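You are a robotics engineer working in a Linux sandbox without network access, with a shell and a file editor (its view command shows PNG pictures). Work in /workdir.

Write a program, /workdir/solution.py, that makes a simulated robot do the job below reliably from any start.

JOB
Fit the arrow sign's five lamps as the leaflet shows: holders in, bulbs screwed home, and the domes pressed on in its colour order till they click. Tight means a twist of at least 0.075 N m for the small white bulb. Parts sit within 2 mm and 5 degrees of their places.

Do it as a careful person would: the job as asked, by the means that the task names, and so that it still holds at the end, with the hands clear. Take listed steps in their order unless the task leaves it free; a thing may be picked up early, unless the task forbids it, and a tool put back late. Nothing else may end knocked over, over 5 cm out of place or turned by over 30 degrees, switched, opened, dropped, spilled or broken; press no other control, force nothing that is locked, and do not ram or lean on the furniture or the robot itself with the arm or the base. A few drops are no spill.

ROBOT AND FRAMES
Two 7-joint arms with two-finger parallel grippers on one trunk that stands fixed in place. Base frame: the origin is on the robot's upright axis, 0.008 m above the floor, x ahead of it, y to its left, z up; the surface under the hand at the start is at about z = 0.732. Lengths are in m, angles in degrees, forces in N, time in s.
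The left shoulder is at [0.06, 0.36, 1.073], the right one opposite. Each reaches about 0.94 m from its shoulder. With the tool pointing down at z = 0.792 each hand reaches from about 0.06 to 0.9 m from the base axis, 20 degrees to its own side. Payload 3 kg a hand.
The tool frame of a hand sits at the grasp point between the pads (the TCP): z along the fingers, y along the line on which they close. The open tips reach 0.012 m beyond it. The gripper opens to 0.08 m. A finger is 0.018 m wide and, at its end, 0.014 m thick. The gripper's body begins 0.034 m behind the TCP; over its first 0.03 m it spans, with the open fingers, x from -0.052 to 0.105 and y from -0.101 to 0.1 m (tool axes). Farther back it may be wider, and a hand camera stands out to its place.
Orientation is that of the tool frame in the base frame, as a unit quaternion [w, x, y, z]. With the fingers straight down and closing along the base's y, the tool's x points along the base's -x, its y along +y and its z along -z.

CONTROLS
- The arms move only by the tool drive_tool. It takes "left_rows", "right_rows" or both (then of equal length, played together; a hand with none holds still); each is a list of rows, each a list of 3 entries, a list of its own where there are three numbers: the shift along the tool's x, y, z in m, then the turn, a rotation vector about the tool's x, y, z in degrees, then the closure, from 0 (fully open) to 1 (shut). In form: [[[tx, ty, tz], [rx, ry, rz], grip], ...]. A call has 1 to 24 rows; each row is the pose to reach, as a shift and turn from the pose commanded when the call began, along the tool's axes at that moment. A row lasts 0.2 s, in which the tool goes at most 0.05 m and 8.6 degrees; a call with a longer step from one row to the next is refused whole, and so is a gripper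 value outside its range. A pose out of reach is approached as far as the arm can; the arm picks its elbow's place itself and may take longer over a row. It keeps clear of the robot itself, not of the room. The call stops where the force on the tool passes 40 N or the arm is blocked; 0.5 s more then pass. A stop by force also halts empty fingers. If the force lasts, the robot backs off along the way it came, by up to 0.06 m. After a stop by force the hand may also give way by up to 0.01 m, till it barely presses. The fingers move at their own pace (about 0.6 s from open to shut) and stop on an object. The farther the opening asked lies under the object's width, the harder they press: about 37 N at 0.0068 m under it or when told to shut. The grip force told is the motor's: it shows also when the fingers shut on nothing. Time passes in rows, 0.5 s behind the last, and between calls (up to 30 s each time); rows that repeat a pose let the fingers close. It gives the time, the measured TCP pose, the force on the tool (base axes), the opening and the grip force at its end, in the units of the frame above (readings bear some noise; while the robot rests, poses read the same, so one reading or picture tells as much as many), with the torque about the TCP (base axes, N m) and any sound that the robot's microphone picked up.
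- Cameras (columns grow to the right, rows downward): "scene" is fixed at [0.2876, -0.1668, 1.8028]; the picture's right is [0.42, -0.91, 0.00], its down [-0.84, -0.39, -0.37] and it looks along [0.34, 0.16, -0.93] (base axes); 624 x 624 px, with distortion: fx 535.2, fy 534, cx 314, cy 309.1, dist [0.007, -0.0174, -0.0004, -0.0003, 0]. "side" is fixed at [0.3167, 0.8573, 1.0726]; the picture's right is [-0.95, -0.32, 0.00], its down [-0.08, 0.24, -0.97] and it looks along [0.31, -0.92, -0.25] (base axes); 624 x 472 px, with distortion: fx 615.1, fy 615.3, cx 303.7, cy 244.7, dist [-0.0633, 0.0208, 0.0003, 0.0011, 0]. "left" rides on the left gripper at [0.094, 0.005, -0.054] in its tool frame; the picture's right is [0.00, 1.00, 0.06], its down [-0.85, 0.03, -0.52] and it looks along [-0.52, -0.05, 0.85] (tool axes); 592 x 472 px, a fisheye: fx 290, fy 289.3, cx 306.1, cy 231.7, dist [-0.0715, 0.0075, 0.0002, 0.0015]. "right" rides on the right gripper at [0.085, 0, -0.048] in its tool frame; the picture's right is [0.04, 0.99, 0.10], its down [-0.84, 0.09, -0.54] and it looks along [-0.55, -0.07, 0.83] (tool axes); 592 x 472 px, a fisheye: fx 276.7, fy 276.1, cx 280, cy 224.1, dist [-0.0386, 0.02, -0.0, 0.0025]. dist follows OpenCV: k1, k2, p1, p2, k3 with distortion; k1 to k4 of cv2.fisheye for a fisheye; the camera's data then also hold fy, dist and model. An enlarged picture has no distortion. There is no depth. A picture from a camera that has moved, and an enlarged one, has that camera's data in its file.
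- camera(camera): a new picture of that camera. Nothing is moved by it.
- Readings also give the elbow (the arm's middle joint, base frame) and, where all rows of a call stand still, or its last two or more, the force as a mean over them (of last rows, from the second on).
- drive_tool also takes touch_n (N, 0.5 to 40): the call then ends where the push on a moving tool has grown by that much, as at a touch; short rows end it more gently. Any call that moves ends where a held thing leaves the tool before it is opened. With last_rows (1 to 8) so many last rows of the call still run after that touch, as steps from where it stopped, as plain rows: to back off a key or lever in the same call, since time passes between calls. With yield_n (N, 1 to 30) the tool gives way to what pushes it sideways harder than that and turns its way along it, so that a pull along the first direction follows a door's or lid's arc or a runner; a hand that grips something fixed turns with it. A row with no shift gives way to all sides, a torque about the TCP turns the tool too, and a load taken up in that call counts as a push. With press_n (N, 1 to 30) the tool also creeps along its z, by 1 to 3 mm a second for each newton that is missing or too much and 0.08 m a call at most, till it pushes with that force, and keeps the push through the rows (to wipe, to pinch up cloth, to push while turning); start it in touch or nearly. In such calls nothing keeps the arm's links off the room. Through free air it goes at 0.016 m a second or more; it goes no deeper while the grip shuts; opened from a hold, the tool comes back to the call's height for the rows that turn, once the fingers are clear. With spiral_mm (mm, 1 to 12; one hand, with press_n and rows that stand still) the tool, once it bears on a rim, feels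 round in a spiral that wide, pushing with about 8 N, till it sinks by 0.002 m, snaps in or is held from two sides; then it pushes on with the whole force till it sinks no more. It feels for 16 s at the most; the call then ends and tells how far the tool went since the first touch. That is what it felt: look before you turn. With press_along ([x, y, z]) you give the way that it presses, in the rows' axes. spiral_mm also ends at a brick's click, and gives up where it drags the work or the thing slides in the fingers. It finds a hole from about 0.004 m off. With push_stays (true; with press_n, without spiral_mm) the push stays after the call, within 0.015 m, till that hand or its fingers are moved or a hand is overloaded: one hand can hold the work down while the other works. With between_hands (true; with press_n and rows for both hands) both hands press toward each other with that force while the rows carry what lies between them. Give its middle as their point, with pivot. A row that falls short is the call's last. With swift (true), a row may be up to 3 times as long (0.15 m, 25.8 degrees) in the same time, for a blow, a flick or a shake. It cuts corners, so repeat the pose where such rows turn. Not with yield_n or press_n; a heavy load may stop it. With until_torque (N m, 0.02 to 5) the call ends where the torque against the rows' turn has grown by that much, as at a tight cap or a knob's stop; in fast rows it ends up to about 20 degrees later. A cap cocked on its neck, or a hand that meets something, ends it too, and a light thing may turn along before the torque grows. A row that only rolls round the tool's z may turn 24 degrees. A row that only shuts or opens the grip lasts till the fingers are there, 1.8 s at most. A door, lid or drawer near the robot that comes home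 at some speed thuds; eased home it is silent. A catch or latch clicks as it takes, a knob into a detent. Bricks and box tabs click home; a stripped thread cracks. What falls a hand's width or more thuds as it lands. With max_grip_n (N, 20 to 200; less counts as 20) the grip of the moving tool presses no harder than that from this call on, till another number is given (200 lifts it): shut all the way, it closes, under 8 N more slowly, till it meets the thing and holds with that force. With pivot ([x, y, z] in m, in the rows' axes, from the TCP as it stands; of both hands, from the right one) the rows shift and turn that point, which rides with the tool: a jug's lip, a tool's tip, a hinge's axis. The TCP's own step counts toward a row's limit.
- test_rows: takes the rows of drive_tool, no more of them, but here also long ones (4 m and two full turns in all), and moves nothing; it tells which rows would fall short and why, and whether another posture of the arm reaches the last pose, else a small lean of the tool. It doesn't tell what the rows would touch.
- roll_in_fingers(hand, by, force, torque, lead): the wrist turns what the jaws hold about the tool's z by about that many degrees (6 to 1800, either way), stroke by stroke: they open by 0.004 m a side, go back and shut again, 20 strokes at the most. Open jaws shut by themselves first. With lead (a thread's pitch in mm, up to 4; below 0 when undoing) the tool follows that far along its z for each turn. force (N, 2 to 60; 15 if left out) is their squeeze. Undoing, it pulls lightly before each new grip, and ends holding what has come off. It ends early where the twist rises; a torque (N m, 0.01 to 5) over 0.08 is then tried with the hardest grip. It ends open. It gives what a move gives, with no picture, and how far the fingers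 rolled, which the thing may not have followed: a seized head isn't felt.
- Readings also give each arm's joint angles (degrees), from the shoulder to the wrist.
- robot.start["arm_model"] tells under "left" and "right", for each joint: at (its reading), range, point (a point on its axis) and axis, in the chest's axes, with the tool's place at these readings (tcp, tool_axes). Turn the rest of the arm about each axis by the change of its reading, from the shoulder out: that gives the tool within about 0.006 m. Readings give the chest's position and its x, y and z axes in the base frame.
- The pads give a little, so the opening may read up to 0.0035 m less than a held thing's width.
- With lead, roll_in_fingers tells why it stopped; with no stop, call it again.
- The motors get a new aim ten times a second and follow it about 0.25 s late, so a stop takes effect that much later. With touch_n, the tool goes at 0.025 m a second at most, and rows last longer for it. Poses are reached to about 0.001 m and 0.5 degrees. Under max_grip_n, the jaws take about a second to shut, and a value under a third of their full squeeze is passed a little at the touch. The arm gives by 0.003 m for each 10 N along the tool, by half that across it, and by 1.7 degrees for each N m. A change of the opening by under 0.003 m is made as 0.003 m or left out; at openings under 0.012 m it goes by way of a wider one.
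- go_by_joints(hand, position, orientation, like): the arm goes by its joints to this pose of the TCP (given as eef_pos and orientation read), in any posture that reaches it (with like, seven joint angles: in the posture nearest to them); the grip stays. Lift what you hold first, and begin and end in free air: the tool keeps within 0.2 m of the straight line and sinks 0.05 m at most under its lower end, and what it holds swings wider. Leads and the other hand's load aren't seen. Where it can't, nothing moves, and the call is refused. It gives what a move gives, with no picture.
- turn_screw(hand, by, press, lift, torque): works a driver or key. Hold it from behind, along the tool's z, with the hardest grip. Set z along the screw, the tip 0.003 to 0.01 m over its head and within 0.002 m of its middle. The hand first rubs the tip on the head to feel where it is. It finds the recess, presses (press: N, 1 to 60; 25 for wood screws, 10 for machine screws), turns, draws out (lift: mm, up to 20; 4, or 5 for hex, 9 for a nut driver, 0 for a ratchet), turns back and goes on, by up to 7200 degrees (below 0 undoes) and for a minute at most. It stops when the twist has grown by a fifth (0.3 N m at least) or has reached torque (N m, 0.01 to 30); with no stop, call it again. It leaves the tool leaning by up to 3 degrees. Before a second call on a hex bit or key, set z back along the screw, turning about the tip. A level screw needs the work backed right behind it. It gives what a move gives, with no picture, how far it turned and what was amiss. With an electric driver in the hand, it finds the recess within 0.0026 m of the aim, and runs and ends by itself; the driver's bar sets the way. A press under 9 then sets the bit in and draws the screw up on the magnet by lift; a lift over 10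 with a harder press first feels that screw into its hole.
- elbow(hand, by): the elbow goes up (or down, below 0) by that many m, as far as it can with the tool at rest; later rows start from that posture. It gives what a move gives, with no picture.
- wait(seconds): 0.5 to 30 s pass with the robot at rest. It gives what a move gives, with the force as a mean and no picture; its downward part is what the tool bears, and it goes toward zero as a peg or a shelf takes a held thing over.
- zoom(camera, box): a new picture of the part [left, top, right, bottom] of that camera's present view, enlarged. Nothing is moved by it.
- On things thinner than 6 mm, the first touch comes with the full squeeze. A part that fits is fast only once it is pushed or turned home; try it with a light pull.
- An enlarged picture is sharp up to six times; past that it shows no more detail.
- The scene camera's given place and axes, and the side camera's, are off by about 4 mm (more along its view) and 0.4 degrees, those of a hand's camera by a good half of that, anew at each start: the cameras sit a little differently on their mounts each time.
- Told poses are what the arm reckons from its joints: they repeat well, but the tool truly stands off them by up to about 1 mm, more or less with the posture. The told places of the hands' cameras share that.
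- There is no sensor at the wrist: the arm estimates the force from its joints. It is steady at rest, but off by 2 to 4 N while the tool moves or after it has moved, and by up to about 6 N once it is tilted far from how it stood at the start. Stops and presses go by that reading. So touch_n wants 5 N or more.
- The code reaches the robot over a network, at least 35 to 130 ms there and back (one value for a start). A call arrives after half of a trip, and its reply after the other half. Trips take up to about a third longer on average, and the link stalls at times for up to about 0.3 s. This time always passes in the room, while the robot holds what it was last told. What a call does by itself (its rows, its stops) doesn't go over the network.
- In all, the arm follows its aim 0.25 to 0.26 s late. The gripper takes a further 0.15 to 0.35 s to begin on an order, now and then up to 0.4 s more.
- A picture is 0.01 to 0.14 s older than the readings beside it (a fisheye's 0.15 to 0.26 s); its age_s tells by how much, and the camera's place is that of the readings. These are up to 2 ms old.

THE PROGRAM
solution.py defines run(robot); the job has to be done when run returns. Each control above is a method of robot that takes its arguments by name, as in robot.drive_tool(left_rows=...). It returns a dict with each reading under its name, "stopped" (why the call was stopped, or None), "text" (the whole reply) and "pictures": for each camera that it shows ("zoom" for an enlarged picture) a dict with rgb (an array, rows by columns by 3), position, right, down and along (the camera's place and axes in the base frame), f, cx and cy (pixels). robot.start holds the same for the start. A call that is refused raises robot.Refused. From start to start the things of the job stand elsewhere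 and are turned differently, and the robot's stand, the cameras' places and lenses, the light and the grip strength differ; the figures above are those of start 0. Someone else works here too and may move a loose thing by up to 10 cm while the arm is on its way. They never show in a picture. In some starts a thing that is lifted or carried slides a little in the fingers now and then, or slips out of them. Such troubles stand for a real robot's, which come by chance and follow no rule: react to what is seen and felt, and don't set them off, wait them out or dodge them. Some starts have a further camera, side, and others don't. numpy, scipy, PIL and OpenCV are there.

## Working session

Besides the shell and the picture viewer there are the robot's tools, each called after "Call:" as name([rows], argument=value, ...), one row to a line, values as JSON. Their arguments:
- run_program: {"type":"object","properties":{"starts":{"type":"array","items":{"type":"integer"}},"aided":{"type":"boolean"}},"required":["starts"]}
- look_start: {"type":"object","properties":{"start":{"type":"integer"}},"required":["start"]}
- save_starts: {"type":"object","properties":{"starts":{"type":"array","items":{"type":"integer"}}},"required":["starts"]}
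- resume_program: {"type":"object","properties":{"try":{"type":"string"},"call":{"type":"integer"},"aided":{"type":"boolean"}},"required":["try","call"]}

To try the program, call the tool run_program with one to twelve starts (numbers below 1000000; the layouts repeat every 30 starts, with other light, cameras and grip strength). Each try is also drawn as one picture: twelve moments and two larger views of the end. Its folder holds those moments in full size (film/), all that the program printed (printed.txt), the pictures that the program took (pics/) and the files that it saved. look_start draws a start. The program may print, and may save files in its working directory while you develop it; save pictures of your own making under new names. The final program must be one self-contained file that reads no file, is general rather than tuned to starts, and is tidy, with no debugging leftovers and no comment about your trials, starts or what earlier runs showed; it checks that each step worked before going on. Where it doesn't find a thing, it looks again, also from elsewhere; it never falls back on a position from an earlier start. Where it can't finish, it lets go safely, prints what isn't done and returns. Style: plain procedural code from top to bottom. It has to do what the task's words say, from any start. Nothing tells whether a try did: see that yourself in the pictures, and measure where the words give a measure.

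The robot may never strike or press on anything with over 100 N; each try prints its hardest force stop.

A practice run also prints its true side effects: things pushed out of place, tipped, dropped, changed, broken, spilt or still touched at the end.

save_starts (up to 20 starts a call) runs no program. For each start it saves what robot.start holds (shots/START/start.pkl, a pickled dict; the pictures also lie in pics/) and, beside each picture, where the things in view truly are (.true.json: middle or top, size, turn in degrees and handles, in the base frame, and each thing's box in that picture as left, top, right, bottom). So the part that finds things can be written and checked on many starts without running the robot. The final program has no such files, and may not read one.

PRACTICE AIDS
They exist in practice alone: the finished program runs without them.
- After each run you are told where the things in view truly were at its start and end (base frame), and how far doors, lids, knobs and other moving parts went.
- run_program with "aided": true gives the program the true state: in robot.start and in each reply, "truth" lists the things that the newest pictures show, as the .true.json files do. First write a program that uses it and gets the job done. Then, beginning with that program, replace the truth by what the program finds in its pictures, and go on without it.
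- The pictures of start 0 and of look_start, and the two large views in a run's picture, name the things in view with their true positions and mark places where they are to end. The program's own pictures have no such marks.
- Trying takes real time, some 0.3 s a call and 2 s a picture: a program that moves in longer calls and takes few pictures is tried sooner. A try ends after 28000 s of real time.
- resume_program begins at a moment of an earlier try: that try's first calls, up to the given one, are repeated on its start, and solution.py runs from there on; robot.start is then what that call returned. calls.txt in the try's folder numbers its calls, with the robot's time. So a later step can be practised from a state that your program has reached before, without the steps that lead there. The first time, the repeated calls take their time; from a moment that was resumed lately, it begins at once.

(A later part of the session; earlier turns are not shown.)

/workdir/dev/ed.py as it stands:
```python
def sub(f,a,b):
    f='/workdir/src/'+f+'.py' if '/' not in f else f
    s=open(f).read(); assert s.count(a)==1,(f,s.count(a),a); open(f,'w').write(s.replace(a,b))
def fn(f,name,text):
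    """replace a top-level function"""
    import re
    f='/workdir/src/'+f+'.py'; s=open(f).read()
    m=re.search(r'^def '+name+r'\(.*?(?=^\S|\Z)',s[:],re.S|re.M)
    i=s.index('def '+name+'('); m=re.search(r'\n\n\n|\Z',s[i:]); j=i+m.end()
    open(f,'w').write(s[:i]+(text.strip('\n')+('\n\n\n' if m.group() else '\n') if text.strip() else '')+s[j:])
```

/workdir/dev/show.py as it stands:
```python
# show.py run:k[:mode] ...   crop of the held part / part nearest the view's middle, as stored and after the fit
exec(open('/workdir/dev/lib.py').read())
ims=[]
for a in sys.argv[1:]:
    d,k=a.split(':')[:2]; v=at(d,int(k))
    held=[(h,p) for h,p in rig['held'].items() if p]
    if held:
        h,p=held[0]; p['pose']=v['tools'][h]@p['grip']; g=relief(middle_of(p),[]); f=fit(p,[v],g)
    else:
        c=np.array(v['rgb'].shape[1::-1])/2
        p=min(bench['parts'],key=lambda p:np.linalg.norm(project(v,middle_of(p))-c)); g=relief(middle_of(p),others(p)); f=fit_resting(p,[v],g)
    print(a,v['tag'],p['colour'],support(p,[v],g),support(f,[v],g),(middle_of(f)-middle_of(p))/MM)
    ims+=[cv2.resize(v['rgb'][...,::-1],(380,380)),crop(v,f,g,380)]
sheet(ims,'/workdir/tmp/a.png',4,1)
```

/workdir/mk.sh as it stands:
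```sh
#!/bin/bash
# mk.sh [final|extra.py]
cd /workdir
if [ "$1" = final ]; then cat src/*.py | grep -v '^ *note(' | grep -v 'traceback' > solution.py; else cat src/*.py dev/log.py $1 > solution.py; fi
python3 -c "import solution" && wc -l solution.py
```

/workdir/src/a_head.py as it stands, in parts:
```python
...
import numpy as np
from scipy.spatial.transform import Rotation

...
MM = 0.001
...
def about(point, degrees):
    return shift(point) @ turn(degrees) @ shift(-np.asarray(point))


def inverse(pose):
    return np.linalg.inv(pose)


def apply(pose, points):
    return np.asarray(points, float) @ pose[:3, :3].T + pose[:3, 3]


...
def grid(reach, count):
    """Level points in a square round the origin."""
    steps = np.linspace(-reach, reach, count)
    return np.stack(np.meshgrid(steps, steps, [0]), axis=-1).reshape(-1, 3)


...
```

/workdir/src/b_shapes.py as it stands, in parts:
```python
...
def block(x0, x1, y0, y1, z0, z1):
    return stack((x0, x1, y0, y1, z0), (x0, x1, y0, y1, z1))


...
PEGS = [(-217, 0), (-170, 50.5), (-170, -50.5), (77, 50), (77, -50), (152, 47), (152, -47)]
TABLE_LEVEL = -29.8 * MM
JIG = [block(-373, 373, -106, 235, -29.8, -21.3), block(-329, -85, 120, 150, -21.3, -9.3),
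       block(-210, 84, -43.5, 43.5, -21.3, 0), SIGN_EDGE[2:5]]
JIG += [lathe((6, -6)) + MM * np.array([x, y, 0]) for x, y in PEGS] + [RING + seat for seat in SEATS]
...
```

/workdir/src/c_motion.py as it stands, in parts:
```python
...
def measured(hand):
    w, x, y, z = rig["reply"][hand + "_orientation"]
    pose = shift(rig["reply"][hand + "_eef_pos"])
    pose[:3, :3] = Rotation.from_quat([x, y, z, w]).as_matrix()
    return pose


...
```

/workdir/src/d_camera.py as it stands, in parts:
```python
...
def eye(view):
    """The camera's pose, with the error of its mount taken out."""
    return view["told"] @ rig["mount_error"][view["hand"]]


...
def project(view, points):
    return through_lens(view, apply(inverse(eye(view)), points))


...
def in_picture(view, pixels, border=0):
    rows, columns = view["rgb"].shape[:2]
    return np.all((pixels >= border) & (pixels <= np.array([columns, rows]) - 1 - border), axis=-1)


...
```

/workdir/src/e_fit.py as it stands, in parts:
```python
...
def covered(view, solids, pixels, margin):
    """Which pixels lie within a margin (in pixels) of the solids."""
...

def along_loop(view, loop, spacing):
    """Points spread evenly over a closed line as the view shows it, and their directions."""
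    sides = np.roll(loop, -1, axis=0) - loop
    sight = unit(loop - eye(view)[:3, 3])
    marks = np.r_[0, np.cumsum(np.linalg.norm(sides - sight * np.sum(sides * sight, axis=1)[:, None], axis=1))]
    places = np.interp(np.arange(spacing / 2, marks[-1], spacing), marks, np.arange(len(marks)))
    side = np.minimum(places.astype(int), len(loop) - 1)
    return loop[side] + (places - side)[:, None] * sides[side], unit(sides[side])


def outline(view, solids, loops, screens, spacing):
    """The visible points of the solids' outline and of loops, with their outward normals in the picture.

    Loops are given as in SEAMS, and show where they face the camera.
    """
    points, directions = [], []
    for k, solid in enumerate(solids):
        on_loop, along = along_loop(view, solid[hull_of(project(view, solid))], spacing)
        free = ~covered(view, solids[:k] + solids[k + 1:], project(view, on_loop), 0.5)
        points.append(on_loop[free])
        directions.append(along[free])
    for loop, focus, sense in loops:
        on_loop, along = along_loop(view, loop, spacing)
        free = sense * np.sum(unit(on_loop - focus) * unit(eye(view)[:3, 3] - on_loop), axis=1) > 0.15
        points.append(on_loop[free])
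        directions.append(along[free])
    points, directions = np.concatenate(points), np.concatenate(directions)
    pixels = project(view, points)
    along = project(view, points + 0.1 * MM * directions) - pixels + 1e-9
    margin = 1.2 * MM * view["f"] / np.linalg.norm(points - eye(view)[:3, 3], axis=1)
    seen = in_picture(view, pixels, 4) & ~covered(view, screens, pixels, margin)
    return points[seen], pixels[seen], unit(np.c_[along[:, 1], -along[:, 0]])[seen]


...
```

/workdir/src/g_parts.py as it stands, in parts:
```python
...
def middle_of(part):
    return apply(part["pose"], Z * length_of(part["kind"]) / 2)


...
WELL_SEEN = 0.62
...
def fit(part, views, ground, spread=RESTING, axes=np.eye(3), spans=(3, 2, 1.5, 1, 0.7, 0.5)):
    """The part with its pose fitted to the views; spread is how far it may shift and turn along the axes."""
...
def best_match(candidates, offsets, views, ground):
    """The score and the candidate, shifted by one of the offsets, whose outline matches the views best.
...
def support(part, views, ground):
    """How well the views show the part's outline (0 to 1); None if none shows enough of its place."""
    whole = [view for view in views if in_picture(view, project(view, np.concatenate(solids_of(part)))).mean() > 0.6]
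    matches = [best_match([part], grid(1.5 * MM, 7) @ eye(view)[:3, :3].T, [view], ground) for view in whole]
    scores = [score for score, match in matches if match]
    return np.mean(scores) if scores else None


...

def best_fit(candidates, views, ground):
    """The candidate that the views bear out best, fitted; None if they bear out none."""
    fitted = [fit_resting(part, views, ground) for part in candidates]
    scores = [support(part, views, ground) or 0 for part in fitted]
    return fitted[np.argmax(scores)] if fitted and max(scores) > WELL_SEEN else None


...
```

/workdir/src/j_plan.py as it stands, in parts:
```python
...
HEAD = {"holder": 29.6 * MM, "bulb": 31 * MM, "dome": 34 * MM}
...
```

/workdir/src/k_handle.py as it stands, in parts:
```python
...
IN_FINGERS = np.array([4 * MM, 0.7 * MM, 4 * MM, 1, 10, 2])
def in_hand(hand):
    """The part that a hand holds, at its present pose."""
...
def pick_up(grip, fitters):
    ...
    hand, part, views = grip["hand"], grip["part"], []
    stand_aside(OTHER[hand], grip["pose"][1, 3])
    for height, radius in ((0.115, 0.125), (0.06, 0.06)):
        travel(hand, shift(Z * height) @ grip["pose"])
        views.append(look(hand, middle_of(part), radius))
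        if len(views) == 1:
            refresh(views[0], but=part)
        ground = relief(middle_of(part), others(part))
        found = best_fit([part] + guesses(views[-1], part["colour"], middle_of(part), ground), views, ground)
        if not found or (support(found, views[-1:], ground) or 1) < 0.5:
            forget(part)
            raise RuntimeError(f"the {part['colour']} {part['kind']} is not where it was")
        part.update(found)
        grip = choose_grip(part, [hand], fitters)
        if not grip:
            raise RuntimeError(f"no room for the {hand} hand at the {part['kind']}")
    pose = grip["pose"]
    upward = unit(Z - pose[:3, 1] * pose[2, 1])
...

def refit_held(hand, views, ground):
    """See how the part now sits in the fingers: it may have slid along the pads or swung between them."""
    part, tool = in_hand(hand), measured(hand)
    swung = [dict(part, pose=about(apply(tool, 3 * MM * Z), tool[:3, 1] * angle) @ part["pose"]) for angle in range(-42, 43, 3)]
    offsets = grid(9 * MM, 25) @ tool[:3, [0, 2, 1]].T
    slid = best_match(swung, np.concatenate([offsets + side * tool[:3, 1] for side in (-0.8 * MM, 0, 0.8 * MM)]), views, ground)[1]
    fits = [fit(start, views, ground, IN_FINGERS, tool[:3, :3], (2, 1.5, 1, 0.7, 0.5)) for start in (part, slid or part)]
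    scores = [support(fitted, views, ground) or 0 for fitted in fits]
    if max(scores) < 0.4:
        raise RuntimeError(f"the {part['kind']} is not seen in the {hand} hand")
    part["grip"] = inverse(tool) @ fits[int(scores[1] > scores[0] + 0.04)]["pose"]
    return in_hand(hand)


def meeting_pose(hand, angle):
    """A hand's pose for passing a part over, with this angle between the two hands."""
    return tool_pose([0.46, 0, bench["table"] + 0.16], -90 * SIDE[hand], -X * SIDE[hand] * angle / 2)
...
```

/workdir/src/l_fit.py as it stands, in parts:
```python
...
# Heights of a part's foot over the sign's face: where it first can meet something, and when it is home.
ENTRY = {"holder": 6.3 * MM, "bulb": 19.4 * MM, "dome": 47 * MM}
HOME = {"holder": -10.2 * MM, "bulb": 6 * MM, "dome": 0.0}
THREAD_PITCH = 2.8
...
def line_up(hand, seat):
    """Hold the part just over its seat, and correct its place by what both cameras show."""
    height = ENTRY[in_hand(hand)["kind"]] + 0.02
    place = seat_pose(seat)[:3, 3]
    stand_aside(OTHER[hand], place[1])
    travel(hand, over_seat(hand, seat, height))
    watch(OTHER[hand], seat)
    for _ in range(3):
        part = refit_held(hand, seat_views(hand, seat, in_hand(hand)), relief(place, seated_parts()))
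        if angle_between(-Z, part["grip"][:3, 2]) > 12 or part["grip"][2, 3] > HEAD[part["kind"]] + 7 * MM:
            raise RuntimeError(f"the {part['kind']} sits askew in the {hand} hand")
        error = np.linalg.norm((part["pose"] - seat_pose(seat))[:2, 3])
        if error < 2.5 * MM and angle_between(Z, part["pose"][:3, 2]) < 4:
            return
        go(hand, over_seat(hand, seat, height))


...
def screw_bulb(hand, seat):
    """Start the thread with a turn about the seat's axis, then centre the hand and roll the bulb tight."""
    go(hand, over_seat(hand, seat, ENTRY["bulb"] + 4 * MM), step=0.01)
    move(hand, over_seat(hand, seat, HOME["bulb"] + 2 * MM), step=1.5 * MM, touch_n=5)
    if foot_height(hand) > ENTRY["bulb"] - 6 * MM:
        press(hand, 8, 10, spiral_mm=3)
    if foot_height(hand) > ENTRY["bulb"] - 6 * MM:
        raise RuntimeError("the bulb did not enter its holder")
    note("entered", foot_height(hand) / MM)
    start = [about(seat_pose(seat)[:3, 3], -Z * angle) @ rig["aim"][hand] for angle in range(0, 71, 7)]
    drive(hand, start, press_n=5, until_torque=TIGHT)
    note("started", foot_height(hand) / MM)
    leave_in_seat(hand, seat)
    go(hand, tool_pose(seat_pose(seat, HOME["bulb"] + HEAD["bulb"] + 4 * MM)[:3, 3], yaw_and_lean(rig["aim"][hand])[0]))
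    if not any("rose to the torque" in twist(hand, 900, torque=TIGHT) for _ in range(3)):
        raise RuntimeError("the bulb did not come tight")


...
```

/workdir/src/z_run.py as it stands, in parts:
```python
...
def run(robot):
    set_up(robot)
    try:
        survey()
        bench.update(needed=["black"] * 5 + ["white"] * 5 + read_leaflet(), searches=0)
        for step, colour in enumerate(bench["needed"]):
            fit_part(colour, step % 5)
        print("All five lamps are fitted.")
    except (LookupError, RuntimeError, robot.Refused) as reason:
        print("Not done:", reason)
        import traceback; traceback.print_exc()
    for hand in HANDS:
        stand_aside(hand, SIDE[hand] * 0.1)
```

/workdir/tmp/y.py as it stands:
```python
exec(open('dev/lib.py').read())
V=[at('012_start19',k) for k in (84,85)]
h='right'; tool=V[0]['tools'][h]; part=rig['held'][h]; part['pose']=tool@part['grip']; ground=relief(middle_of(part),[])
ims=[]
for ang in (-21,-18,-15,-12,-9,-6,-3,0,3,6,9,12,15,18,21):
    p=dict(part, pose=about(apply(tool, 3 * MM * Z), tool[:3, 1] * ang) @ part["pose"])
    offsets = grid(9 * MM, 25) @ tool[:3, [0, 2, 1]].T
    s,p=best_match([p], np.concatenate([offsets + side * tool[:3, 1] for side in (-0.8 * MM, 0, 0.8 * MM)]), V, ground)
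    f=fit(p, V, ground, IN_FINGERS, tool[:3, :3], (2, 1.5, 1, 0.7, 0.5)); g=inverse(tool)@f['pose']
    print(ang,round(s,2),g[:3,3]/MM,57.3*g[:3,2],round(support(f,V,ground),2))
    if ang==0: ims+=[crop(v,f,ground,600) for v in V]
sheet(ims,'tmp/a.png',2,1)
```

View /workdir/tmp/a.png

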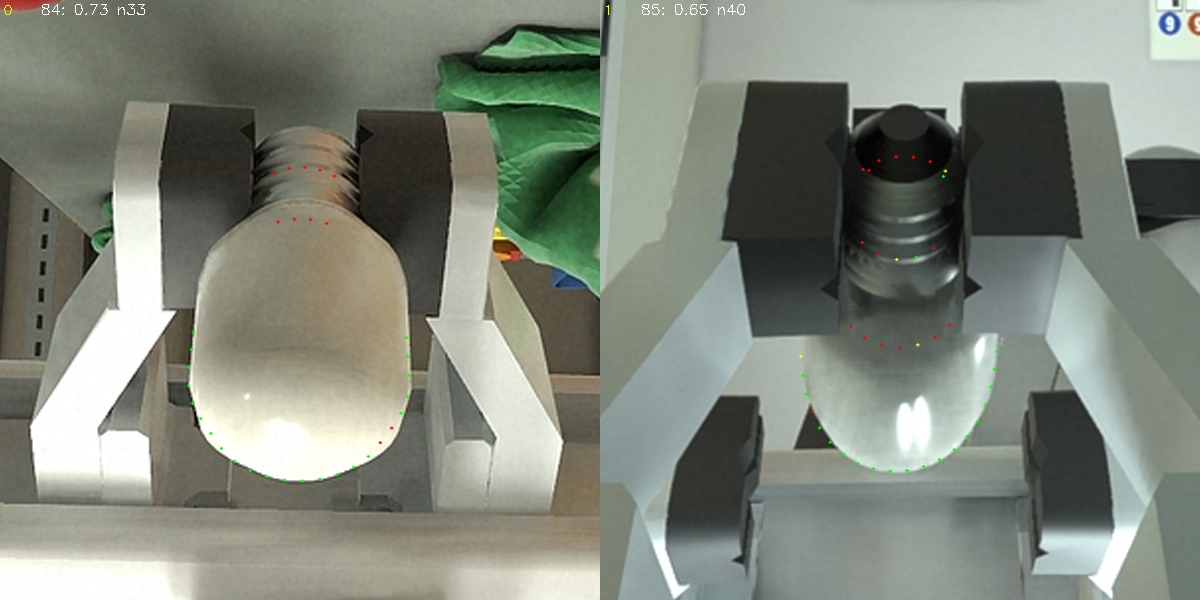

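```bash
cd /workdir && python3 - <<'E'
exec(open('dev/ed.py').read())
sub('a_head','from scipy.spatial.transform','from scipy.spatial import ConvexHull\nfrom scipy.spatial.transform')
sub('e_fit','def along_loop','''def hidden(view, solids, points):
    """Which points lie behind the solids or hard by them."""
    pixels, origin = project(view, points), eye(view)[:3, 3]
    margin = 1.2 * MM * view["f"] / np.linalg.norm(points - origin, axis=1)
    hit = np.zeros(len(points), bool)
    for solid in solids:
        in_line = covered(view, [solid], pixels, margin)
        if in_line.any():
            faces = ConvexHull(solid).equations
            faces = faces[faces[:, :3] @ origin + faces[:, 3] > 0]
            hit |= in_line & np.all(points @ faces[:, :3].T + faces[:, 3] < 1.2 * MM, axis=1)
    return hit


def along_loop''')
sub('e_fit','''    margin = 1.2 * MM * view["f"] / np.linalg.norm(points - eye(view)[:3, 3], axis=1)
    seen = in_picture(view, pixels, 4) & ~covered(view, screens, pixels, margin)''','''    seen = in_picture(view, pixels, 4) & ~hidden(view, screens, points)''')
fn('k_handle','refit_held','''
def refit_held(hand, views, ground):
    """See how the part now sits in the fingers: it may have slid along the pads or swung between them."""
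    part, tool = in_hand(hand), measured(hand)
    across, pivot = tool[:3, 1], apply(tool, 3 * MM * Z)
    offsets = np.concatenate([grid(9 * MM, 25) @ tool[:3, [0, 2, 1]].T + side * MM * across for side in (-0.8, 0, 0.8)])
    matches = [best_match([dict(part, pose=about(pivot, across * angle) @ part["pose"])], offsets, views, ground)
               for angle in range(-44, 45, 4)]
    starts = [part] + [match for _, match in sorted(matches, key=lambda m: -m[0])[:6] if match]
    fits = [fit(start, views, ground, IN_FINGERS, tool[:3, :3], (2, 1.5, 1, 0.7, 0.5)) for start in starts]
    scores = [support(fitted, views, ground) or 0 for fitted in fits]
    if max(scores) < 0.4:
        raise RuntimeError(f"the {part['kind']} is not seen in the {hand} hand")
    part["grip"] = inverse(tool) @ fits[np.argmax(scores) if max(scores) > scores[0] + 0.03 else 0]["pose"]
    return in_hand(hand)
''')
sub('g_parts','''def best_fit(candidates, views, ground):''','''def best_fit(candidates, views, ground, enough=WELL_SEEN):''')
sub('g_parts','max(scores) > WELL_SEEN','max(scores) > enough')
sub('k_handle','''middle_of(part), ground), views, ground)
        if not found or (support(found, views[-1:], ground) or 1) < 0.5:''','''middle_of(part), ground), views, ground, 0.5)
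        if not found or (support(found, views[-1:], ground) or 1) < 0.45:''')
sub('b_shapes','TABLE_LEVEL = -29.8 * MM','TABLE_LEVEL = -29.1 * MM')
sub('b_shapes','block(-373, 373, -106, 235, -29.8, -21.3), block(-329, -85, 120, 150, -21.3, -9.3)','block(-373, 373, -106, 235, -29.1, -20.6), block(-329, -85, 120, 150, -20.6, -8.6)')
sub('b_shapes','43.5, -21.3, 0)','43.5, -20.6, 0)')
sub('l_fit','HOME = {"holder": -10.2 * MM, "bulb": 6 * MM,','HOME = {"holder": -9.3 * MM, "bulb": 7 * MM,')
sub('l_fit','"bulb": 19.4 * MM, "dome": 47 * MM','"bulb": 20.3 * MM, "dome": 48 * MM')
sub('l_fit','HOME["bulb"] + HEAD["bulb"] + 4 * MM','HOME["bulb"] + HEAD["bulb"] + 3.5 * MM')
sub('z_run','''        import traceback; traceback.print_exc()
''','')
E
sed -i "s/ | grep -v 'traceback'//" mk.sh; python3 tmp/y.py; ./mk.sh
```

```text
-21 0.45 [ 9.95 -0.66  5.03] [-54.07  -0.64 -18.95] 0.45
-18 0.47 [ 8.28 -0.58  5.92] [-54.6   -0.26 -17.38] 0.47
-15 0.58 [ 3.75 -0.09  8.75] [-55.61   0.08 -13.83] 0.87
-12 0.71 [ 3.92 -0.09  8.62] [-55.63   0.09 -13.74] 0.86
-9 0.71 [ 4.09 -0.1   8.51] [-55.65   0.1  -13.66] 0.86
-6 0.7 [5.33 0.01 4.67] [-56.87  -0.01  -7.05] 0.72
-3 0.69 [ 5.45 -0.02  3.84] [-57.04   0.08  -5.49] 0.72
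0 0.7 [5.59 0.05 1.91] [-57.27   0.02  -1.81] 0.68
3 0.67 [ 5.48  0.09 -2.66] [-56.94   0.02   6.42] 0.66
6 0.61 [ 5.49  0.06 -2.66] [-56.94   0.06   6.41] 0.66
9 0.7 [ 5.24  0.01 -4.1 ] [-56.59   0.13   9.02] 0.69
12 0.74 [ 4.98  0.22 -5.34] [-56.19  -0.21  11.22] 0.69
15 0.62 [ 4.48  0.05 -6.97] [-55.53  -0.07  14.14] 0.65
18 0.5 [ 4.06  0.26 -7.81] [-55.08  -0.5   15.79] 0.63
21 0.48 [-6.18 -0.09  1.26] [-54.44  -0.05  17.88] 0.59
1557 solution.py
```

Call:
run_program(starts=[0,19,3,5], aided=true)

```text
start 0: the program ran to its end; ended at 1066 s after 511 calls; force stops 0; side effects: none; picture: runs/015_start0/film.png
truly, at the start (base frame, m): black lamp holder middle [0.614, 0.281, 0.757], turned 161.0 degrees; black lamp holder middle [0.513, 0.173, 0.757], turned 106.0 degrees; black lamp holder middle [0.654, 0.263, 0.757], turned 21.0 degrees; black lamp holder middle [0.785, 0.23, 0.757], turned 162.0 degrees; black lamp holder middle [0.754, 0.051, 0.757], turned -13.0 degrees; small white bulb middle [0.721, 0.29, 0.752], turned 54.0 degrees; yellow lamp dome middle [0.729, -0.19, 0.769], turned 23.0 degrees; small white bulb middle [0.65, 0.379, 0.743], turned 101.0 degrees; red lamp dome middle [0.765, -0.015, 0.769], turned 168.0 degrees; small white bulb middle [0.802, 0.023, 0.752], turned -83.0 degrees; blue lamp dome middle [0.5, -0.349, 0.769], turned -36.0 degrees; small white bulb middle [0.713, -0.104, 0.752], turned -96.0 degrees; yellow lamp dome middle [0.632, -0.436, 0.769], turned -12.0 degrees; small white bulb middle [0.768, -0.105, 0.752], turned -2.0 degrees; green lamp dome middle [0.715, -0.435, 0.769], turned -36.0 degrees; arrow sign body middle [0.58, -0.07, 0.756], turned -93.0 degrees
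truly, at the end (base frame, m): black lamp holder middle [0.582, -0.048, 0.768], turned 176.0 degrees; black lamp holder middle [0.586, 0.027, 0.768], turned -3.0 degrees; black lamp holder middle [0.591, 0.101, 0.768], turned 87.0 degrees; black lamp holder middle [0.578, -0.123, 0.768], turned 178.0 degrees; black lamp holder middle [0.574, -0.197, 0.768], turned -1.0 degrees; small white bulb middle [0.586, 0.027, 0.791], turned 125.0 degrees; yellow lamp dome middle [0.591, 0.102, 0.791], turned -35.0 degrees; small white bulb middle [0.591, 0.101, 0.791], turned 150.0 degrees; red lamp dome middle [0.586, 0.027, 0.791], turned -54.0 degrees; small white bulb middle [0.574, -0.197, 0.791], turned 150.0 degrees; blue lamp dome middle [0.582, -0.048, 0.791], turned -73.0 degrees; small white bulb middle [0.582, -0.048, 0.791], turned 94.0 degrees; yellow lamp dome middle [0.578, -0.122, 0.791], turned -40.0 degrees; small white bulb middle [0.578, -0.123, 0.791], turned 126.0 degrees; green lamp dome middle [0.574, -0.197, 0.791], turned -65.0 degrees; green t-shirt middle [0.549, -0.62, 0.764], its own corners (two of the hem, then the upper outer ends) [[0.47, -0.62, 0.734], [0.542, -0.616, 0.734], [0.593, -0.721, 0.734], [0.499, -0.54, 0.734]], the middle of its top edge [0.631, -0.647, 0.737], 21% lying open
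All five lamps are fitted.

start 19: the program ran to its end; ended at 1060 s after 503 calls; force stops 0; side effects: none; picture: runs/015_start19/film.png
truly, at the start (base frame, m): black lamp holder middle [0.353, 0.244, 0.755], turned -47.0 degrees; black lamp holder middle [0.458, 0.224, 0.755], turned 63.0 degrees; black lamp holder middle [0.627, 0.423, 0.764], turned 15.0 degrees; black lamp holder middle [0.655, 0.324, 0.764], turned 49.0 degrees; black lamp holder middle [0.762, 0.244, 0.764], turned -61.0 degrees; small white bulb middle [0.722, 0.436, 0.759], turned 95.0 degrees; yellow lamp dome middle [0.757, -0.247, 0.776], turned -174.0 degrees; small white bulb middle [0.79, 0.357, 0.759], turned -66.0 degrees; red lamp dome middle [0.376, -0.232, 0.768], turned 56.0 degrees; small white bulb middle [0.807, 0.09, 0.759], turned 165.0 degrees; blue lamp dome middle [0.744, -0.074, 0.776], turned -36.0 degrees; small white bulb middle [0.771, 0.137, 0.759], turned 78.0 degrees; yellow lamp dome middle [0.671, -0.313, 0.776], turned 26.0 degrees; small white bulb middle [0.732, 0.027, 0.759], turned -103.0 degrees; green lamp dome middle [0.725, -0.148, 0.776], turned 117.0 degrees; arrow sign body middle [0.597, 0.055, 0.763], turned -87.0 degrees
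truly, at the end (base frame, m): black lamp holder middle [0.597, 0.077, 0.775], turned -175.0 degrees; black lamp holder middle [0.593, 0.151, 0.775], turned 95.0 degrees; black lamp holder middle [0.588, 0.224, 0.775], turned 4.0 degrees; black lamp holder middle [0.601, 0.003, 0.775], turned 95.0 degrees; black lamp holder middle [0.605, -0.07, 0.775], turned 5.0 degrees; small white bulb middle [0.593, 0.151, 0.798], turned 96.0 degrees; yellow lamp dome middle [0.588, 0.224, 0.798], turned -51.0 degrees; small white bulb middle [0.597, 0.077, 0.798], turned 127.0 degrees; red lamp dome middle [0.593, 0.151, 0.798], turned 145.0 degrees; small white bulb middle [0.605, -0.07, 0.798], turned 102.0 degrees; blue lamp dome middle [0.597, 0.077, 0.798], turned -86.0 degrees; small white bulb middle [0.601, 0.003, 0.798], turned 101.0 degrees; yellow lamp dome middle [0.601, 0.003, 0.798], turned -23.0 degrees; small white bulb middle [0.588, 0.224, 0.798], turned 101.0 degrees; green lamp dome middle [0.605, -0.07, 0.798], turned 55.0 degrees; green t-shirt middle [0.63, -0.495, 0.772], its own corners (two of the hem, then the upper outer ends) [[0.551, -0.504, 0.741], [0.622, -0.491, 0.741], [0.685, -0.59, 0.741], [0.57, -0.421, 0.741]], the middle of its top edge [0.715, -0.512, 0.745], 21% lying open
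All five lamps are fitted.

start 3: the program ran to its end; ended at 1257 s after 559 calls; force stops 1, the hardest at 40 N; side effects: none; picture: runs/015_start3/film.png
truly, at the start (base frame, m): black lamp holder middle [0.614, 0.249, 0.753], turned -144.0 degrees; black lamp holder middle [0.501, -0.205, 0.753], turned 110.0 degrees; black lamp holder middle [0.677, 0.2, 0.761], turned 104.0 degrees; black lamp holder middle [0.686, 0.132, 0.761], turned -90.0 degrees; black lamp holder middle [0.826, -0.07, 0.761], turned 66.0 degrees; small white bulb middle [0.801, 0.177, 0.757], turned 56.0 degrees; yellow lamp dome middle [0.774, -0.357, 0.774], turned 178.0 degrees; small white bulb middle [0.823, 0.121, 0.757], turned 49.0 degrees; red lamp dome middle [0.748, -0.523, 0.774], turned 121.0 degrees; small white bulb middle [0.824, -0.032, 0.757], turned -65.0 degrees; blue lamp dome middle [0.812, -0.271, 0.774], turned -57.0 degrees; small white bulb middle [0.757, -0.157, 0.757], turned -31.0 degrees; yellow lamp dome middle [0.524, -0.44, 0.774], turned 141.0 degrees; small white bulb middle [0.78, 0.064, 0.757], turned 164.0 degrees; green lamp dome middle [0.724, -0.475, 0.774], turned -79.0 degrees; arrow sign body middle [0.622, -0.156, 0.76], turned -89.0 degrees
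truly, at the end (base frame, m): black lamp holder middle [0.622, -0.134, 0.773], turned -87.0 degrees; black lamp holder middle [0.62, -0.061, 0.773], turned 93.0 degrees; black lamp holder middle [0.619, 0.012, 0.773], turned -179.0 degrees; black lamp holder middle [0.624, -0.207, 0.773], turned -179.0 degrees; black lamp holder middle [0.626, -0.28, 0.773], turned -87.0 degrees; small white bulb middle [0.624, -0.207, 0.795], turned -59.0 degrees; yellow lamp dome middle [0.619, 0.012, 0.795], turned 148.0 degrees; small white bulb middle [0.622, -0.134, 0.795], turned -82.0 degrees; red lamp dome middle [0.62, -0.061, 0.795], turned 58.0 degrees; small white bulb middle [0.619, 0.012, 0.795], turned -85.0 degrees; blue lamp dome middle [0.622, -0.134, 0.795], turned -87.0 degrees; small white bulb middle [0.62, -0.061, 0.795], turned -82.0 degrees; yellow lamp dome middle [0.624, -0.207, 0.795], turned 129.0 degrees; small white bulb middle [0.626, -0.28, 0.795], turned -58.0 degrees; green lamp dome middle [0.626, -0.28, 0.795], turned -85.0 degrees; green t-shirt middle [0.635, -0.707, 0.77], its own corners (two of the hem, then the upper outer ends) [[0.556, -0.714, 0.739], [0.628, -0.703, 0.739], [0.687, -0.804, 0.739], [0.578, -0.632, 0.739]], the middle of its top edge [0.719, -0.727, 0.743], 21% lying open
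Lamp 4: the holder did not go into its pocket
All five lamps are fitted.

start 5: the program ran to its end; ended at 1198 s after 563 calls; force stops 0; side effects: none; picture: runs/015_start5/film.png
truly, at the start (base frame, m): black lamp holder middle [0.614, 0.261, 0.773], turned -35.0 degrees; black lamp holder middle [0.479, 0.208, 0.764], turned -118.0 degrees; black lamp holder middle [0.706, 0.197, 0.773], turned -139.0 degrees; black lamp holder middle [0.728, 0.366, 0.76], turned -10.0 degrees; black lamp holder middle [0.829, -0.173, 0.773], turned -45.0 degrees; small white bulb middle [0.695, 0.342, 0.76], turned 78.0 degrees; yellow lamp dome middle [0.782, -0.34, 0.785], turned 2.0 degrees; small white bulb middle [0.831, 0.232, 0.767], turned 63.0 degrees; red lamp dome middle [0.622, -0.432, 0.781], turned -169.0 degrees; small white bulb middle [0.784, 0.123, 0.768], turned -87.0 degrees; blue lamp dome middle [0.831, -0.224, 0.785], turned 37.0 degrees; small white bulb middle [0.829, 0.048, 0.768], turned -145.0 degrees; yellow lamp dome middle [0.806, -0.111, 0.785], turned -148.0 degrees; small white bulb middle [0.758, -0.049, 0.768], turned -88.0 degrees; green lamp dome middle [0.532, -0.395, 0.781], turned -145.0 degrees; arrow sign body middle [0.629, -0.047, 0.772], turned -85.0 degrees
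truly, at the end (base frame, m): black lamp holder middle [0.623, 0.046, 0.784], turned 5.0 degrees; black lamp holder middle [0.617, 0.117, 0.784], turned -85.0 degrees; black lamp holder middle [0.629, -0.025, 0.784], turned -83.0 degrees; black lamp holder middle [0.635, -0.096, 0.784], turned 96.0 degrees; black lamp holder middle [0.641, -0.167, 0.784], turned -175.0 degrees; small white bulb middle [0.635, -0.096, 0.806], turned 118.0 degrees; yellow lamp dome middle [0.617, 0.117, 0.806], turned -32.0 degrees; small white bulb middle [0.629, -0.025, 0.806], turned 89.0 degrees; red lamp dome middle [0.623, 0.046, 0.806], turned 162.0 degrees; small white bulb middle [0.617, 0.117, 0.806], turned 93.0 degrees; blue lamp dome middle [0.629, -0.025, 0.806], turned -11.0 degrees; small white bulb middle [0.641, -0.167, 0.806], turned 120.0 degrees; yellow lamp dome middle [0.635, -0.096, 0.806], turned 167.0 degrees; small white bulb middle [0.623, 0.046, 0.806], turned 88.0 degrees; green lamp dome middle [0.641, -0.167, 0.806], turned 178.0 degrees; green t-shirt middle [0.672, -0.596, 0.782], its own corners (two of the hem, then the upper outer ends) [[0.594, -0.607, 0.751], [0.665, -0.593, 0.751], [0.73, -0.69, 0.751], [0.611, -0.524, 0.751]], the middle of its top edge [0.758, -0.611, 0.755], 21% lying open
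All five lamps are fitted.
```

```bash
cd /workdir && mkdir -p bak && cp -r src bak/src_015 && cat > dev/stats.py <<'E'
import sys,glob,re,numpy as np
np.set_printoptions(precision=2,suppress=True,linewidth=200)
L=[l for d in sys.argv[1:] for f in glob.glob(f'/workdir/runs/{d}/notes.txt') for l in [(f.split('/')[-2]+' '+x) for x in open(f)]]
def nums(s): return [float(x) for x in re.findall(r'-?\d+\.?\d*',s)]
def st(name,key,pick):
    R=[]
    for l in L:
        if key in l:
            try: R.append((pick(nums(l.split(key)[1])),' '.join(l.split()[:3])))
            except Exception: pass
    if R:
        R.sort(); v=np.array([r[0] for r in R]); print(f'{name:22s} n={len(v):3d}',np.percentile(v,[0,10,50,90,100]),'|',R[0][1],'|',R[-1][1])
st('seat score','seat score',lambda n:n[0])
st('seat offset','seat_offset:',lambda n:np.linalg.norm(n[:3]))
for k in ('holder','bulb','dome'):
    st(k+' dz','seated '+k,lambda n:n[2]); st(k+' dxy','seated '+k,lambda n:np.hypot(*n[:2])); st(k+' tilt','seated '+k,lambda n:n[3]); st(k+' sup','seated '+k,lambda n:n[4])
st('entered','entered',lambda n:n[0]); st('rolled','rolled:',lambda n:n[0])
st('held sup','refit_held:',lambda n:(n[-1]+n[-2])/2); st('held tilt','refit_held:',lambda n:min(abs(n[3]),abs(n[5])))
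st('real','real',lambda n:n[0])
print('spirals',sum('spiral' in l for l in L))
for l in L:
    if '!!' in l: print(l[:150].strip())
E
python3 dev/stats.py '015*'; grep -B22 -A3 '!! insert' runs/015_start3/moves.txt | cut -c1-330; grep -A14 'fit_part ======= red' runs/015_start3/notes.txt | cut -c1-200
```

```text
seat score             n=262 [0.65 0.75 0.86 0.93 0.98] | 015_start19 #145 p48 | 015_start5 #560 p140
seat offset            n=262 [0.   0.22 0.71 1.42 4.34] | 015_start0 #413 p106 | 015_start19 #179 p56
holder dz              n= 20 [-0.7 -0.6 -0.4 -0.2  0.1] | 015_start5 #161 p48 | 015_start19 #64 p26
holder dxy             n= 20 [0.1  0.14 0.44 0.57 0.78] | 015_start19 #153 p50 | 015_start0 #109 p38
holder tilt            n= 20 [0.15 0.27 0.56 1.01 1.43] | 015_start5 #161 p48 | 015_start0 #131 p44
holder sup             n= 20 [0.71 0.73 0.76 0.8  0.81] | 015_start19 #64 p26 | 015_start5 #86 p32
bulb dz                n= 20 [-0.8  -0.43  0.    0.5   0.6 ] | 015_start0 #394 p100 | 015_start19 #369 p98
bulb dxy               n= 20 [0.   0.1  0.25 0.51 0.57] | 015_start5 #398 p98 | 015_start3 #247 p68
bulb tilt              n= 20 [0.09 0.14 0.54 0.88 1.01] | 015_start5 #299 p78 | 015_start0 #194 p60
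bulb sup               n= 20 [0.79 0.8  0.84 0.87 0.89] | 015_start3 #389 p96 | 015_start0 #194 p60
dome dz                n= 20 [-0.8  -0.52  0.    0.31  0.4 ] | 015_start19 #500 p134 | 015_start19 #456 p122
dome dxy               n= 20 [0.1  0.22 0.47 1.6  1.91] | 015_start0 #442 p114 | 015_start3 #556 p138
dome tilt              n= 20 [0.1  0.48 1.19 2.05 2.28] | 015_start3 #467 p114 | 015_start19 #456 p122
dome sup               n= 20 [0.68 0.77 0.81 0.87 0.9 ] | 015_start0 #486 p126 | 015_start3 #512 p126
entered                n= 20 [11.13 11.26 11.61 12.9  13.15] | 015_start0 #387 p98 | 015_start3 #277 p74
rolled                 n= 20 [482.  497.4 537.  766.1 774. ] | 015_start0 #240 p68 | 015_start3 #334 p84
held sup               n= 92 [0.59 0.7  0.8  0.86 0.9 ] | 015_start3 #57 p24 | 015_start5 #428 p104
held tilt              n= 92 [ 0.    0.21  0.7   2.2  12.  ] | 015_start0 #385 p98 | 015_start5 #377 p94
real                   n= 60 [ 106.   150.4  624.  1211.1 1361. ] | 015_start0 #43 p20 | 015_start3 #534 p132
spirals 7
015_start3 #144 p44 !! insert_holder RuntimeError('the holder did not go into its pocket')
[133] t=237.2 r {'max_grip_n': 20} p=[0.4383, -0.0001, 0.8173] F=[0.8, -1.2, 2.6] w=0.032 g=0.0 q=[28, 23, 14, 132, -13, 26, -37]
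[134] t=240.2 r {'touch_n': 8} p=[0.4383, -0.0003, 0.7667] F=[0.3, -1.6, 1.3] w=0.032 g=0.0 q=[30, 30, 11, 130, -16, 21, -34]
#134 p42 close_on err [ 0.   1.3 -0.3] tilt 0/0
[135] t=241.4 r {'max_grip_n': 40} p=[0.4383, -0.0003, 0.7668] F=[0.3, -1.6, 1.3] w=0.0194 g=30.5 q=[30, 30, 11, 130, -16, 21, -34]
[136] t=243.4 r  p=[0.4382, -0.0, 0.8725] F=[0.6, 0.1, 1.9] w=0.0194 g=31.3 q=[25, 15, 18, 133, -9, 33, -40]
#136 p42 pick_up: right black head 0.01 at [439.    0.3 767.5] w 20.11 31.11 yaw 89.62 [ 0. -0.  0.] got 19.4
[137] t=246.2 r  p=[0.623, -0.2079, 0.8217] F=[0.2, -0.1, 1.2] w=0.0194 g=31.1 q=[14, 28, 2, 120, -1, 32, -16]
[138] t=249.3 l  p=[0.4588, 0.0132, 0.9299] F=[-1.0, 0.2, -0.2] w=0.0293 g=0.1 q=[30, 6, 16, 146, 41, 2, -47]
#140 p44 seat score 0.7 333
#140 p44 seat_offset: [-0.5  1.3  0. ]
#140 p44 seat score 0.78 314
#140 p44 seat_offset: [-0.  -0.3  0.4]
#140 p44 refit_held [-0.8 -0.  29. ] [  0.3   0.  -57.3]
#140 p44 refit_held: [-1.  -0.2 29.2] [  0.3   0.2 -57.3] err [ 0.9  1.5 -0.4] tilt 0/0 0.65 0.88
[141] t=251.3 r  p=[0.6231, -0.2064, 0.805] F=[0.6, 0.4, 2.4] w=0.0194 g=31.0 q=[14, 31, 1, 119, -2, 30, -16]
[142] t=253.8 r {'touch_n': 6} p=[0.6232, -0.2068, 0.7954] F=[0.5, 1.2, 1.4] w=0.0194 g=31.4 q=[15, 32, 0, 119, 0, 30, -17] stopped in row 10 (right hand): the force on the tool changed by as much as was asked; the commanded pose now lies on the row's line, as far along as the tool got
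#142 p44 press 20 10 {'spiral_mm': 3} foot -1.06
[143] t=260.8 r {'press_n': 20, 'press_along': [-0.01, -0.0, 1.0], 'spiral_mm': 3} p=[0.6216, -0.2093, 0.7956] F=[-0.5, 0.9, 1.1] w=0.0194 g=31.2 q=[14, 32, 1, 120, 0, 28, -18] the right tool went since the first touch: [-0.0015, -0.0025, 0.0003] stopped in row 10 (right hand): it sank and bears again, or is held from two sides;
#143 p44 press: foot -0.85 the right tool went since the first touch: [-0.0015, -0.0025, 0.0003] stopped in row 10 (right hand): it sank and bears again, or is held from two sides; the commanded pose is now the measured one
#143 p44 press 25 6 {} foot -0.85
[144] t=262.6 r {'press_n': 25, 'press_along': [0.01, -0.0, 1.0]} p=[0.6229, -0.208, 0.7947] F=[-7.1, 0.9, 23.5] w=0.0194 g=31.0 q=[14, 32, 1, 120, 0, 28, -18]
#144 p44 press: foot -1.74
#144 p44 !! insert_holder RuntimeError('the holder did not go into its pocket')
#144 p44 recover
[145] t=264.0 l  p=[0.4471, 0.0284, 0.9655] F=[-1.3, -0.1, -1.8] w=0.0293 g=0.0 q=[30, -3, 15, 149, 35, 7, -41]
[146] t=265.6 r  p=[0.6218, -0.21, 0.8619] F=[0.3, -0.1, 0.3] w=0.0194 g=30.9 q=[14, 23, 1, 121, 0, 36, -18]
#467 p114 fit_part ======= red 1 real 1253 sim 1116.2
#467 p114 pick_up right red head 0.1 at [ 749.  -522.3  781.5] w 44.25 55.25 yaw 85.19 [-1.3 -0.1  0. ]
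#475 p116 close_on err [ 0.3  0.9 -0.1] tilt 3/0
#477 p116 pick_up: right red head 0.18 at [ 748.1 -521.8  780.7] w 44.25 55.25 yaw 72.59 [-2.  -1.7  0. ] got 44.6
#482 p118 seat score 0.92 242
#482 p118 seat_offset: [-0.3  0.4  0. ]
#482 p118 seat score 0.87 159
#482 p118 seat_offset: [-0.1 -0.5  0.5]
#482 p118 refit_held [ 0.4  0.  32.4] [ -0.1  -0.  -57.3]
#482 p118 refit_held: [-1.   0.7 32.9] [  3.6  -0.4 -57.2] err [ 0.7  1.1 -0.2] tilt 3/2 0.75 0.83
#484 p118 press 20 8 {} foot 1.18
#485 p118 press: foot -1.4 heard: snap
#489 p120 seat score 0.95 132
#489 p120 seat_offset: [0.3 0.5 0. ]
#489 p120 seat score 0.83 85
```

```bash
cd /workdir && grep -h -B6 -A2 'passed\|blocked\|overload' runs/015_start*/moves.txt | cut -c1-420; grep -h -B3 -A1 spiral runs/015_start*/notes.txt | grep -v 'refit_held \[\|seat_off' | cut -c1-150; grep -h 'snap' runs/015_start*/moves.txt | grep '^\[' | sed 's/q=\[[^]]*\]//; s/.press_along[^]]*\]//' | cut -c1-130 | head -8; grep -h "press 20 8\|press 30" runs/015_start*/notes.txt | awk '{printf "%s:%s ",$4,$NF}'; python3 dev/show.py 015_start3:42 015_start3:43 015_start19:54 015_start19:55
```

```text
[505] t=1174.1 r  p=[0.6231, -0.1334, 0.8141] F=[1.1, 0.7, 1.6] w=0.0452 g=30.8 q=[25, 32, -3, 114, 3, 33, 8]
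[506] t=1176.7 r {'touch_n': 6} p=[0.6235, -0.1333, 0.803] F=[0.1, -0.3, 3.1] w=0.0452 g=31.0 q=[25, 34, -3, 114, 4, 32, 8] stopped in row 10 (right hand): the force on the tool changed by as much as was asked; the commanded pose now lies on the row's line, as far along as the tool got
#506 p124 press 20 8 {} foot 0.96
[507] t=1178.9 r {'press_n': 20, 'press_along': [0.0, -0.0, 1.0]} p=[0.6245, -0.1327, 0.8022] F=[-3.4, -2.3, 20.3] w=0.0452 g=31.1 q=[25, 34, -3, 114, 4, 32, 8]
#507 p124 press: foot 0.17
#507 p124 press 30 8 {} foot 0.17
[508] t=1180.6 r {'press_n': 30, 'press_along': [0.01, -0.0, 1.0]} p=[0.6248, -0.1331, 0.7969] F=[-0.5, 1.3, 2.1] w=0.0452 g=30.1 q=[25, 35, -3, 114, 4, 31, 8] heard: snap stops so far: 1, the hardest at 40 N stopped in row 6 (right hand): the force on the tool passed its limit at 40 N (the readings are from after the stop); the commanded pose is now the measured one
#508 p124 press: foot -5.1 heard: snap stops so far: 1, the hardest at 40 N stopped in row 6 (right hand): the force on the tool passed its limit at 40 N (the readings are from after the stop); the commanded pose is now the measured one
[509] t=1181.6 r {'max_grip_n': 20} p=[0.6248, -0.1331, 0.7969] F=[-0.8, 0.9, 2.6] w=0.0551 g=0.1 q=[25, 35, -3, 114, 4, 31, 8] stops so far: 1, the hardest at 40 N
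[510] t=1183.4 r  p=[0.6253, -0.1332, 0.8569] F=[1.1, 1.5, 0.3] w=0.0551 g=0.1 q=[25, 28, -3, 114, 3, 38, 8] stops so far: 1, the hardest at 40 N
#145 p48 refit_held: [-0.7  0.4 30.8] [ -0.3  -0.2 -57.3] err [ 0.8  0.4 -0.6] tilt 0/0 0.67 0.72
#147 p48 press 20 10 {'spiral_mm': 3} foot -1.01
#148 p48 press: foot -9.29 the left tool went since the first touch: [-0.0007, -0.0003, 0.0001] stopped in row 10 (left hand): it sank and bears again
--
#57 p24 refit_held: [ 0.  -0.5 29.2] [ -2.2   0.2 -57.3] err [0.8 0.6 0. ] tilt 2/1 0.66 0.53
#59 p24 press 20 10 {'spiral_mm': 3} foot -1.39
#60 p24 press: foot -9.02 the left tool went since the first touch: [-0.0001, -0.0004, -0.0004] stopped in row 10 (left hand): it sank and bears again
--
#80 p30 refit_held: [ 0.1  0.4 29.5] [ -0.4   0.1 -57.3] err [0.8 1.9 0.2] tilt 1/0 0.66 0.8
#82 p30 press 20 10 {'spiral_mm': 3} foot -0.87
#83 p30 press: foot -9.82 the right tool went since the first touch: [-0.0003, -0.0002, -0.0088] stopped in row 10 (right hand): it sank and bears aga
--
#104 p36 refit_held: [ 0.1  0.3 29.7] [ -0.7   0.1 -57.3] err [0.7 1.1 0.1] tilt 0/0 0.65 0.7
#106 p36 press 20 10 {'spiral_mm': 3} foot -1.4
#107 p36 press: foot -9.84 the left tool went since the first touch: [-0.0024, 0.0007, 0.0002] stopped in row 10 (left hand): it sank and bears again,
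--
#140 p44 refit_held: [-1.  -0.2 29.2] [  0.3   0.2 -57.3] err [ 0.9  1.5 -0.4] tilt 0/0 0.65 0.88
#142 p44 press 20 10 {'spiral_mm': 3} foot -1.06
#143 p44 press: foot -0.85 the right tool went since the first touch: [-0.0015, -0.0025, 0.0003] stopped in row 10 (right hand): it sank and bears aga
--
#379 p94 refit_held: [ 0.2  0.2 32.7] [  1.4   0.1 -57.3] err [-0.1  0.7  1. ] tilt 2/1 0.88 0.83
#381 p94 press 8 10 {'spiral_mm': 3} foot 14.91
#382 p94 press: foot 12.22 the right tool went since the first touch: [-0.0018, -0.0013, -0.0024]
--
#153 p46 refit_held: [-0.7  0.6 28.2] [ -0.4  -0.1 -57.3] err [-0.1  0.6 -0.1] tilt 0/1 0.78 0.72
#155 p46 press 20 10 {'spiral_mm': 3} foot -0.72
#156 p46 press: foot -9.39 the left tool went since the first touch: [-0.0002, 0.0002, -0.0083] stopped in row 10 (left hand): it sank and bears again
[416] t=921.6 r {'press_n': 20, } p=[0.5907, 0.1012, 0.7981] F=[-8.2, -6.6, 19.3] w=0.0451 g=37.2  heard: snap
[438] t=956.8 l {'press_n': 20, } p=[0.5873, 0.0261, 0.7972] F=[-5.7, 3.4, 19.0] w=0.0456 g=36.1  heard: snap
[460] t=988.7 r {'press_n': 20, } p=[0.5829, -0.0477, 0.7971] F=[-9.9, -3.9, 19.9] w=0.0462 g=36.8  heard: snap
[482] t=1021.4 r {'press_n': 20, } p=[0.5771, -0.1228, 0.7985] F=[-7.7, -2.8, 20.2] w=0.046 g=36.8  heard: snap
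[504] t=1054.7 r {'press_n': 20, } p=[0.5758, -0.1968, 0.7962] F=[-10.1, -2.3, 19.8] w=0.0451 g=35.8  heard: snap
[404] t=913.2 l {'press_n': 20, } p=[0.5886, 0.2238, 0.8036] F=[-11.7, 1.0, 19.6] w=0.0455 g=27.4  heard: snap
[426] t=950.0 l {'press_n': 20, } p=[0.5927, 0.1501, 0.8053] F=[-9.1, 0.7, 19.7] w=0.0455 g=26.8  heard: snap
[452] t=984.6 r {'press_n': 20, } p=[0.5954, 0.0768, 0.804] F=[-7.6, -6.0, 20.4] w=0.0455 g=26.4  heard: snap
20:1.25 20:1.63 20:1.68 20:1.49 20:1.98 20:2.05 20:1.6 20:0.8 20:1.93 20:1.07 20:1.39 20:1.18 20:0.96 30:0.17 20:2.01 20:1.03 20:2.22 20:1.82 20:1.87 20:1.38 20:1.72 015_start3:42 seat_views<line_up<fit_part black 0.6038436013624336 0.6743457186857336 [ 1.19  0.42 -0.65]
015_start3:43 seat_views<line_up<fit_part black 0.8803467634955119 0.8869840550307106 [ 0.72 -0.98 -0.07]
015_start19:54 seat_views<line_up<fit_part white 0.8656215207070295 0.837376089752276 [ 0.3   0.21 -0.61]
015_start19:55 seat_views<line_up<fit_part white 0.7109110450206629 0.7819863689329334 [-0.33 -1.32 -0.38]
```

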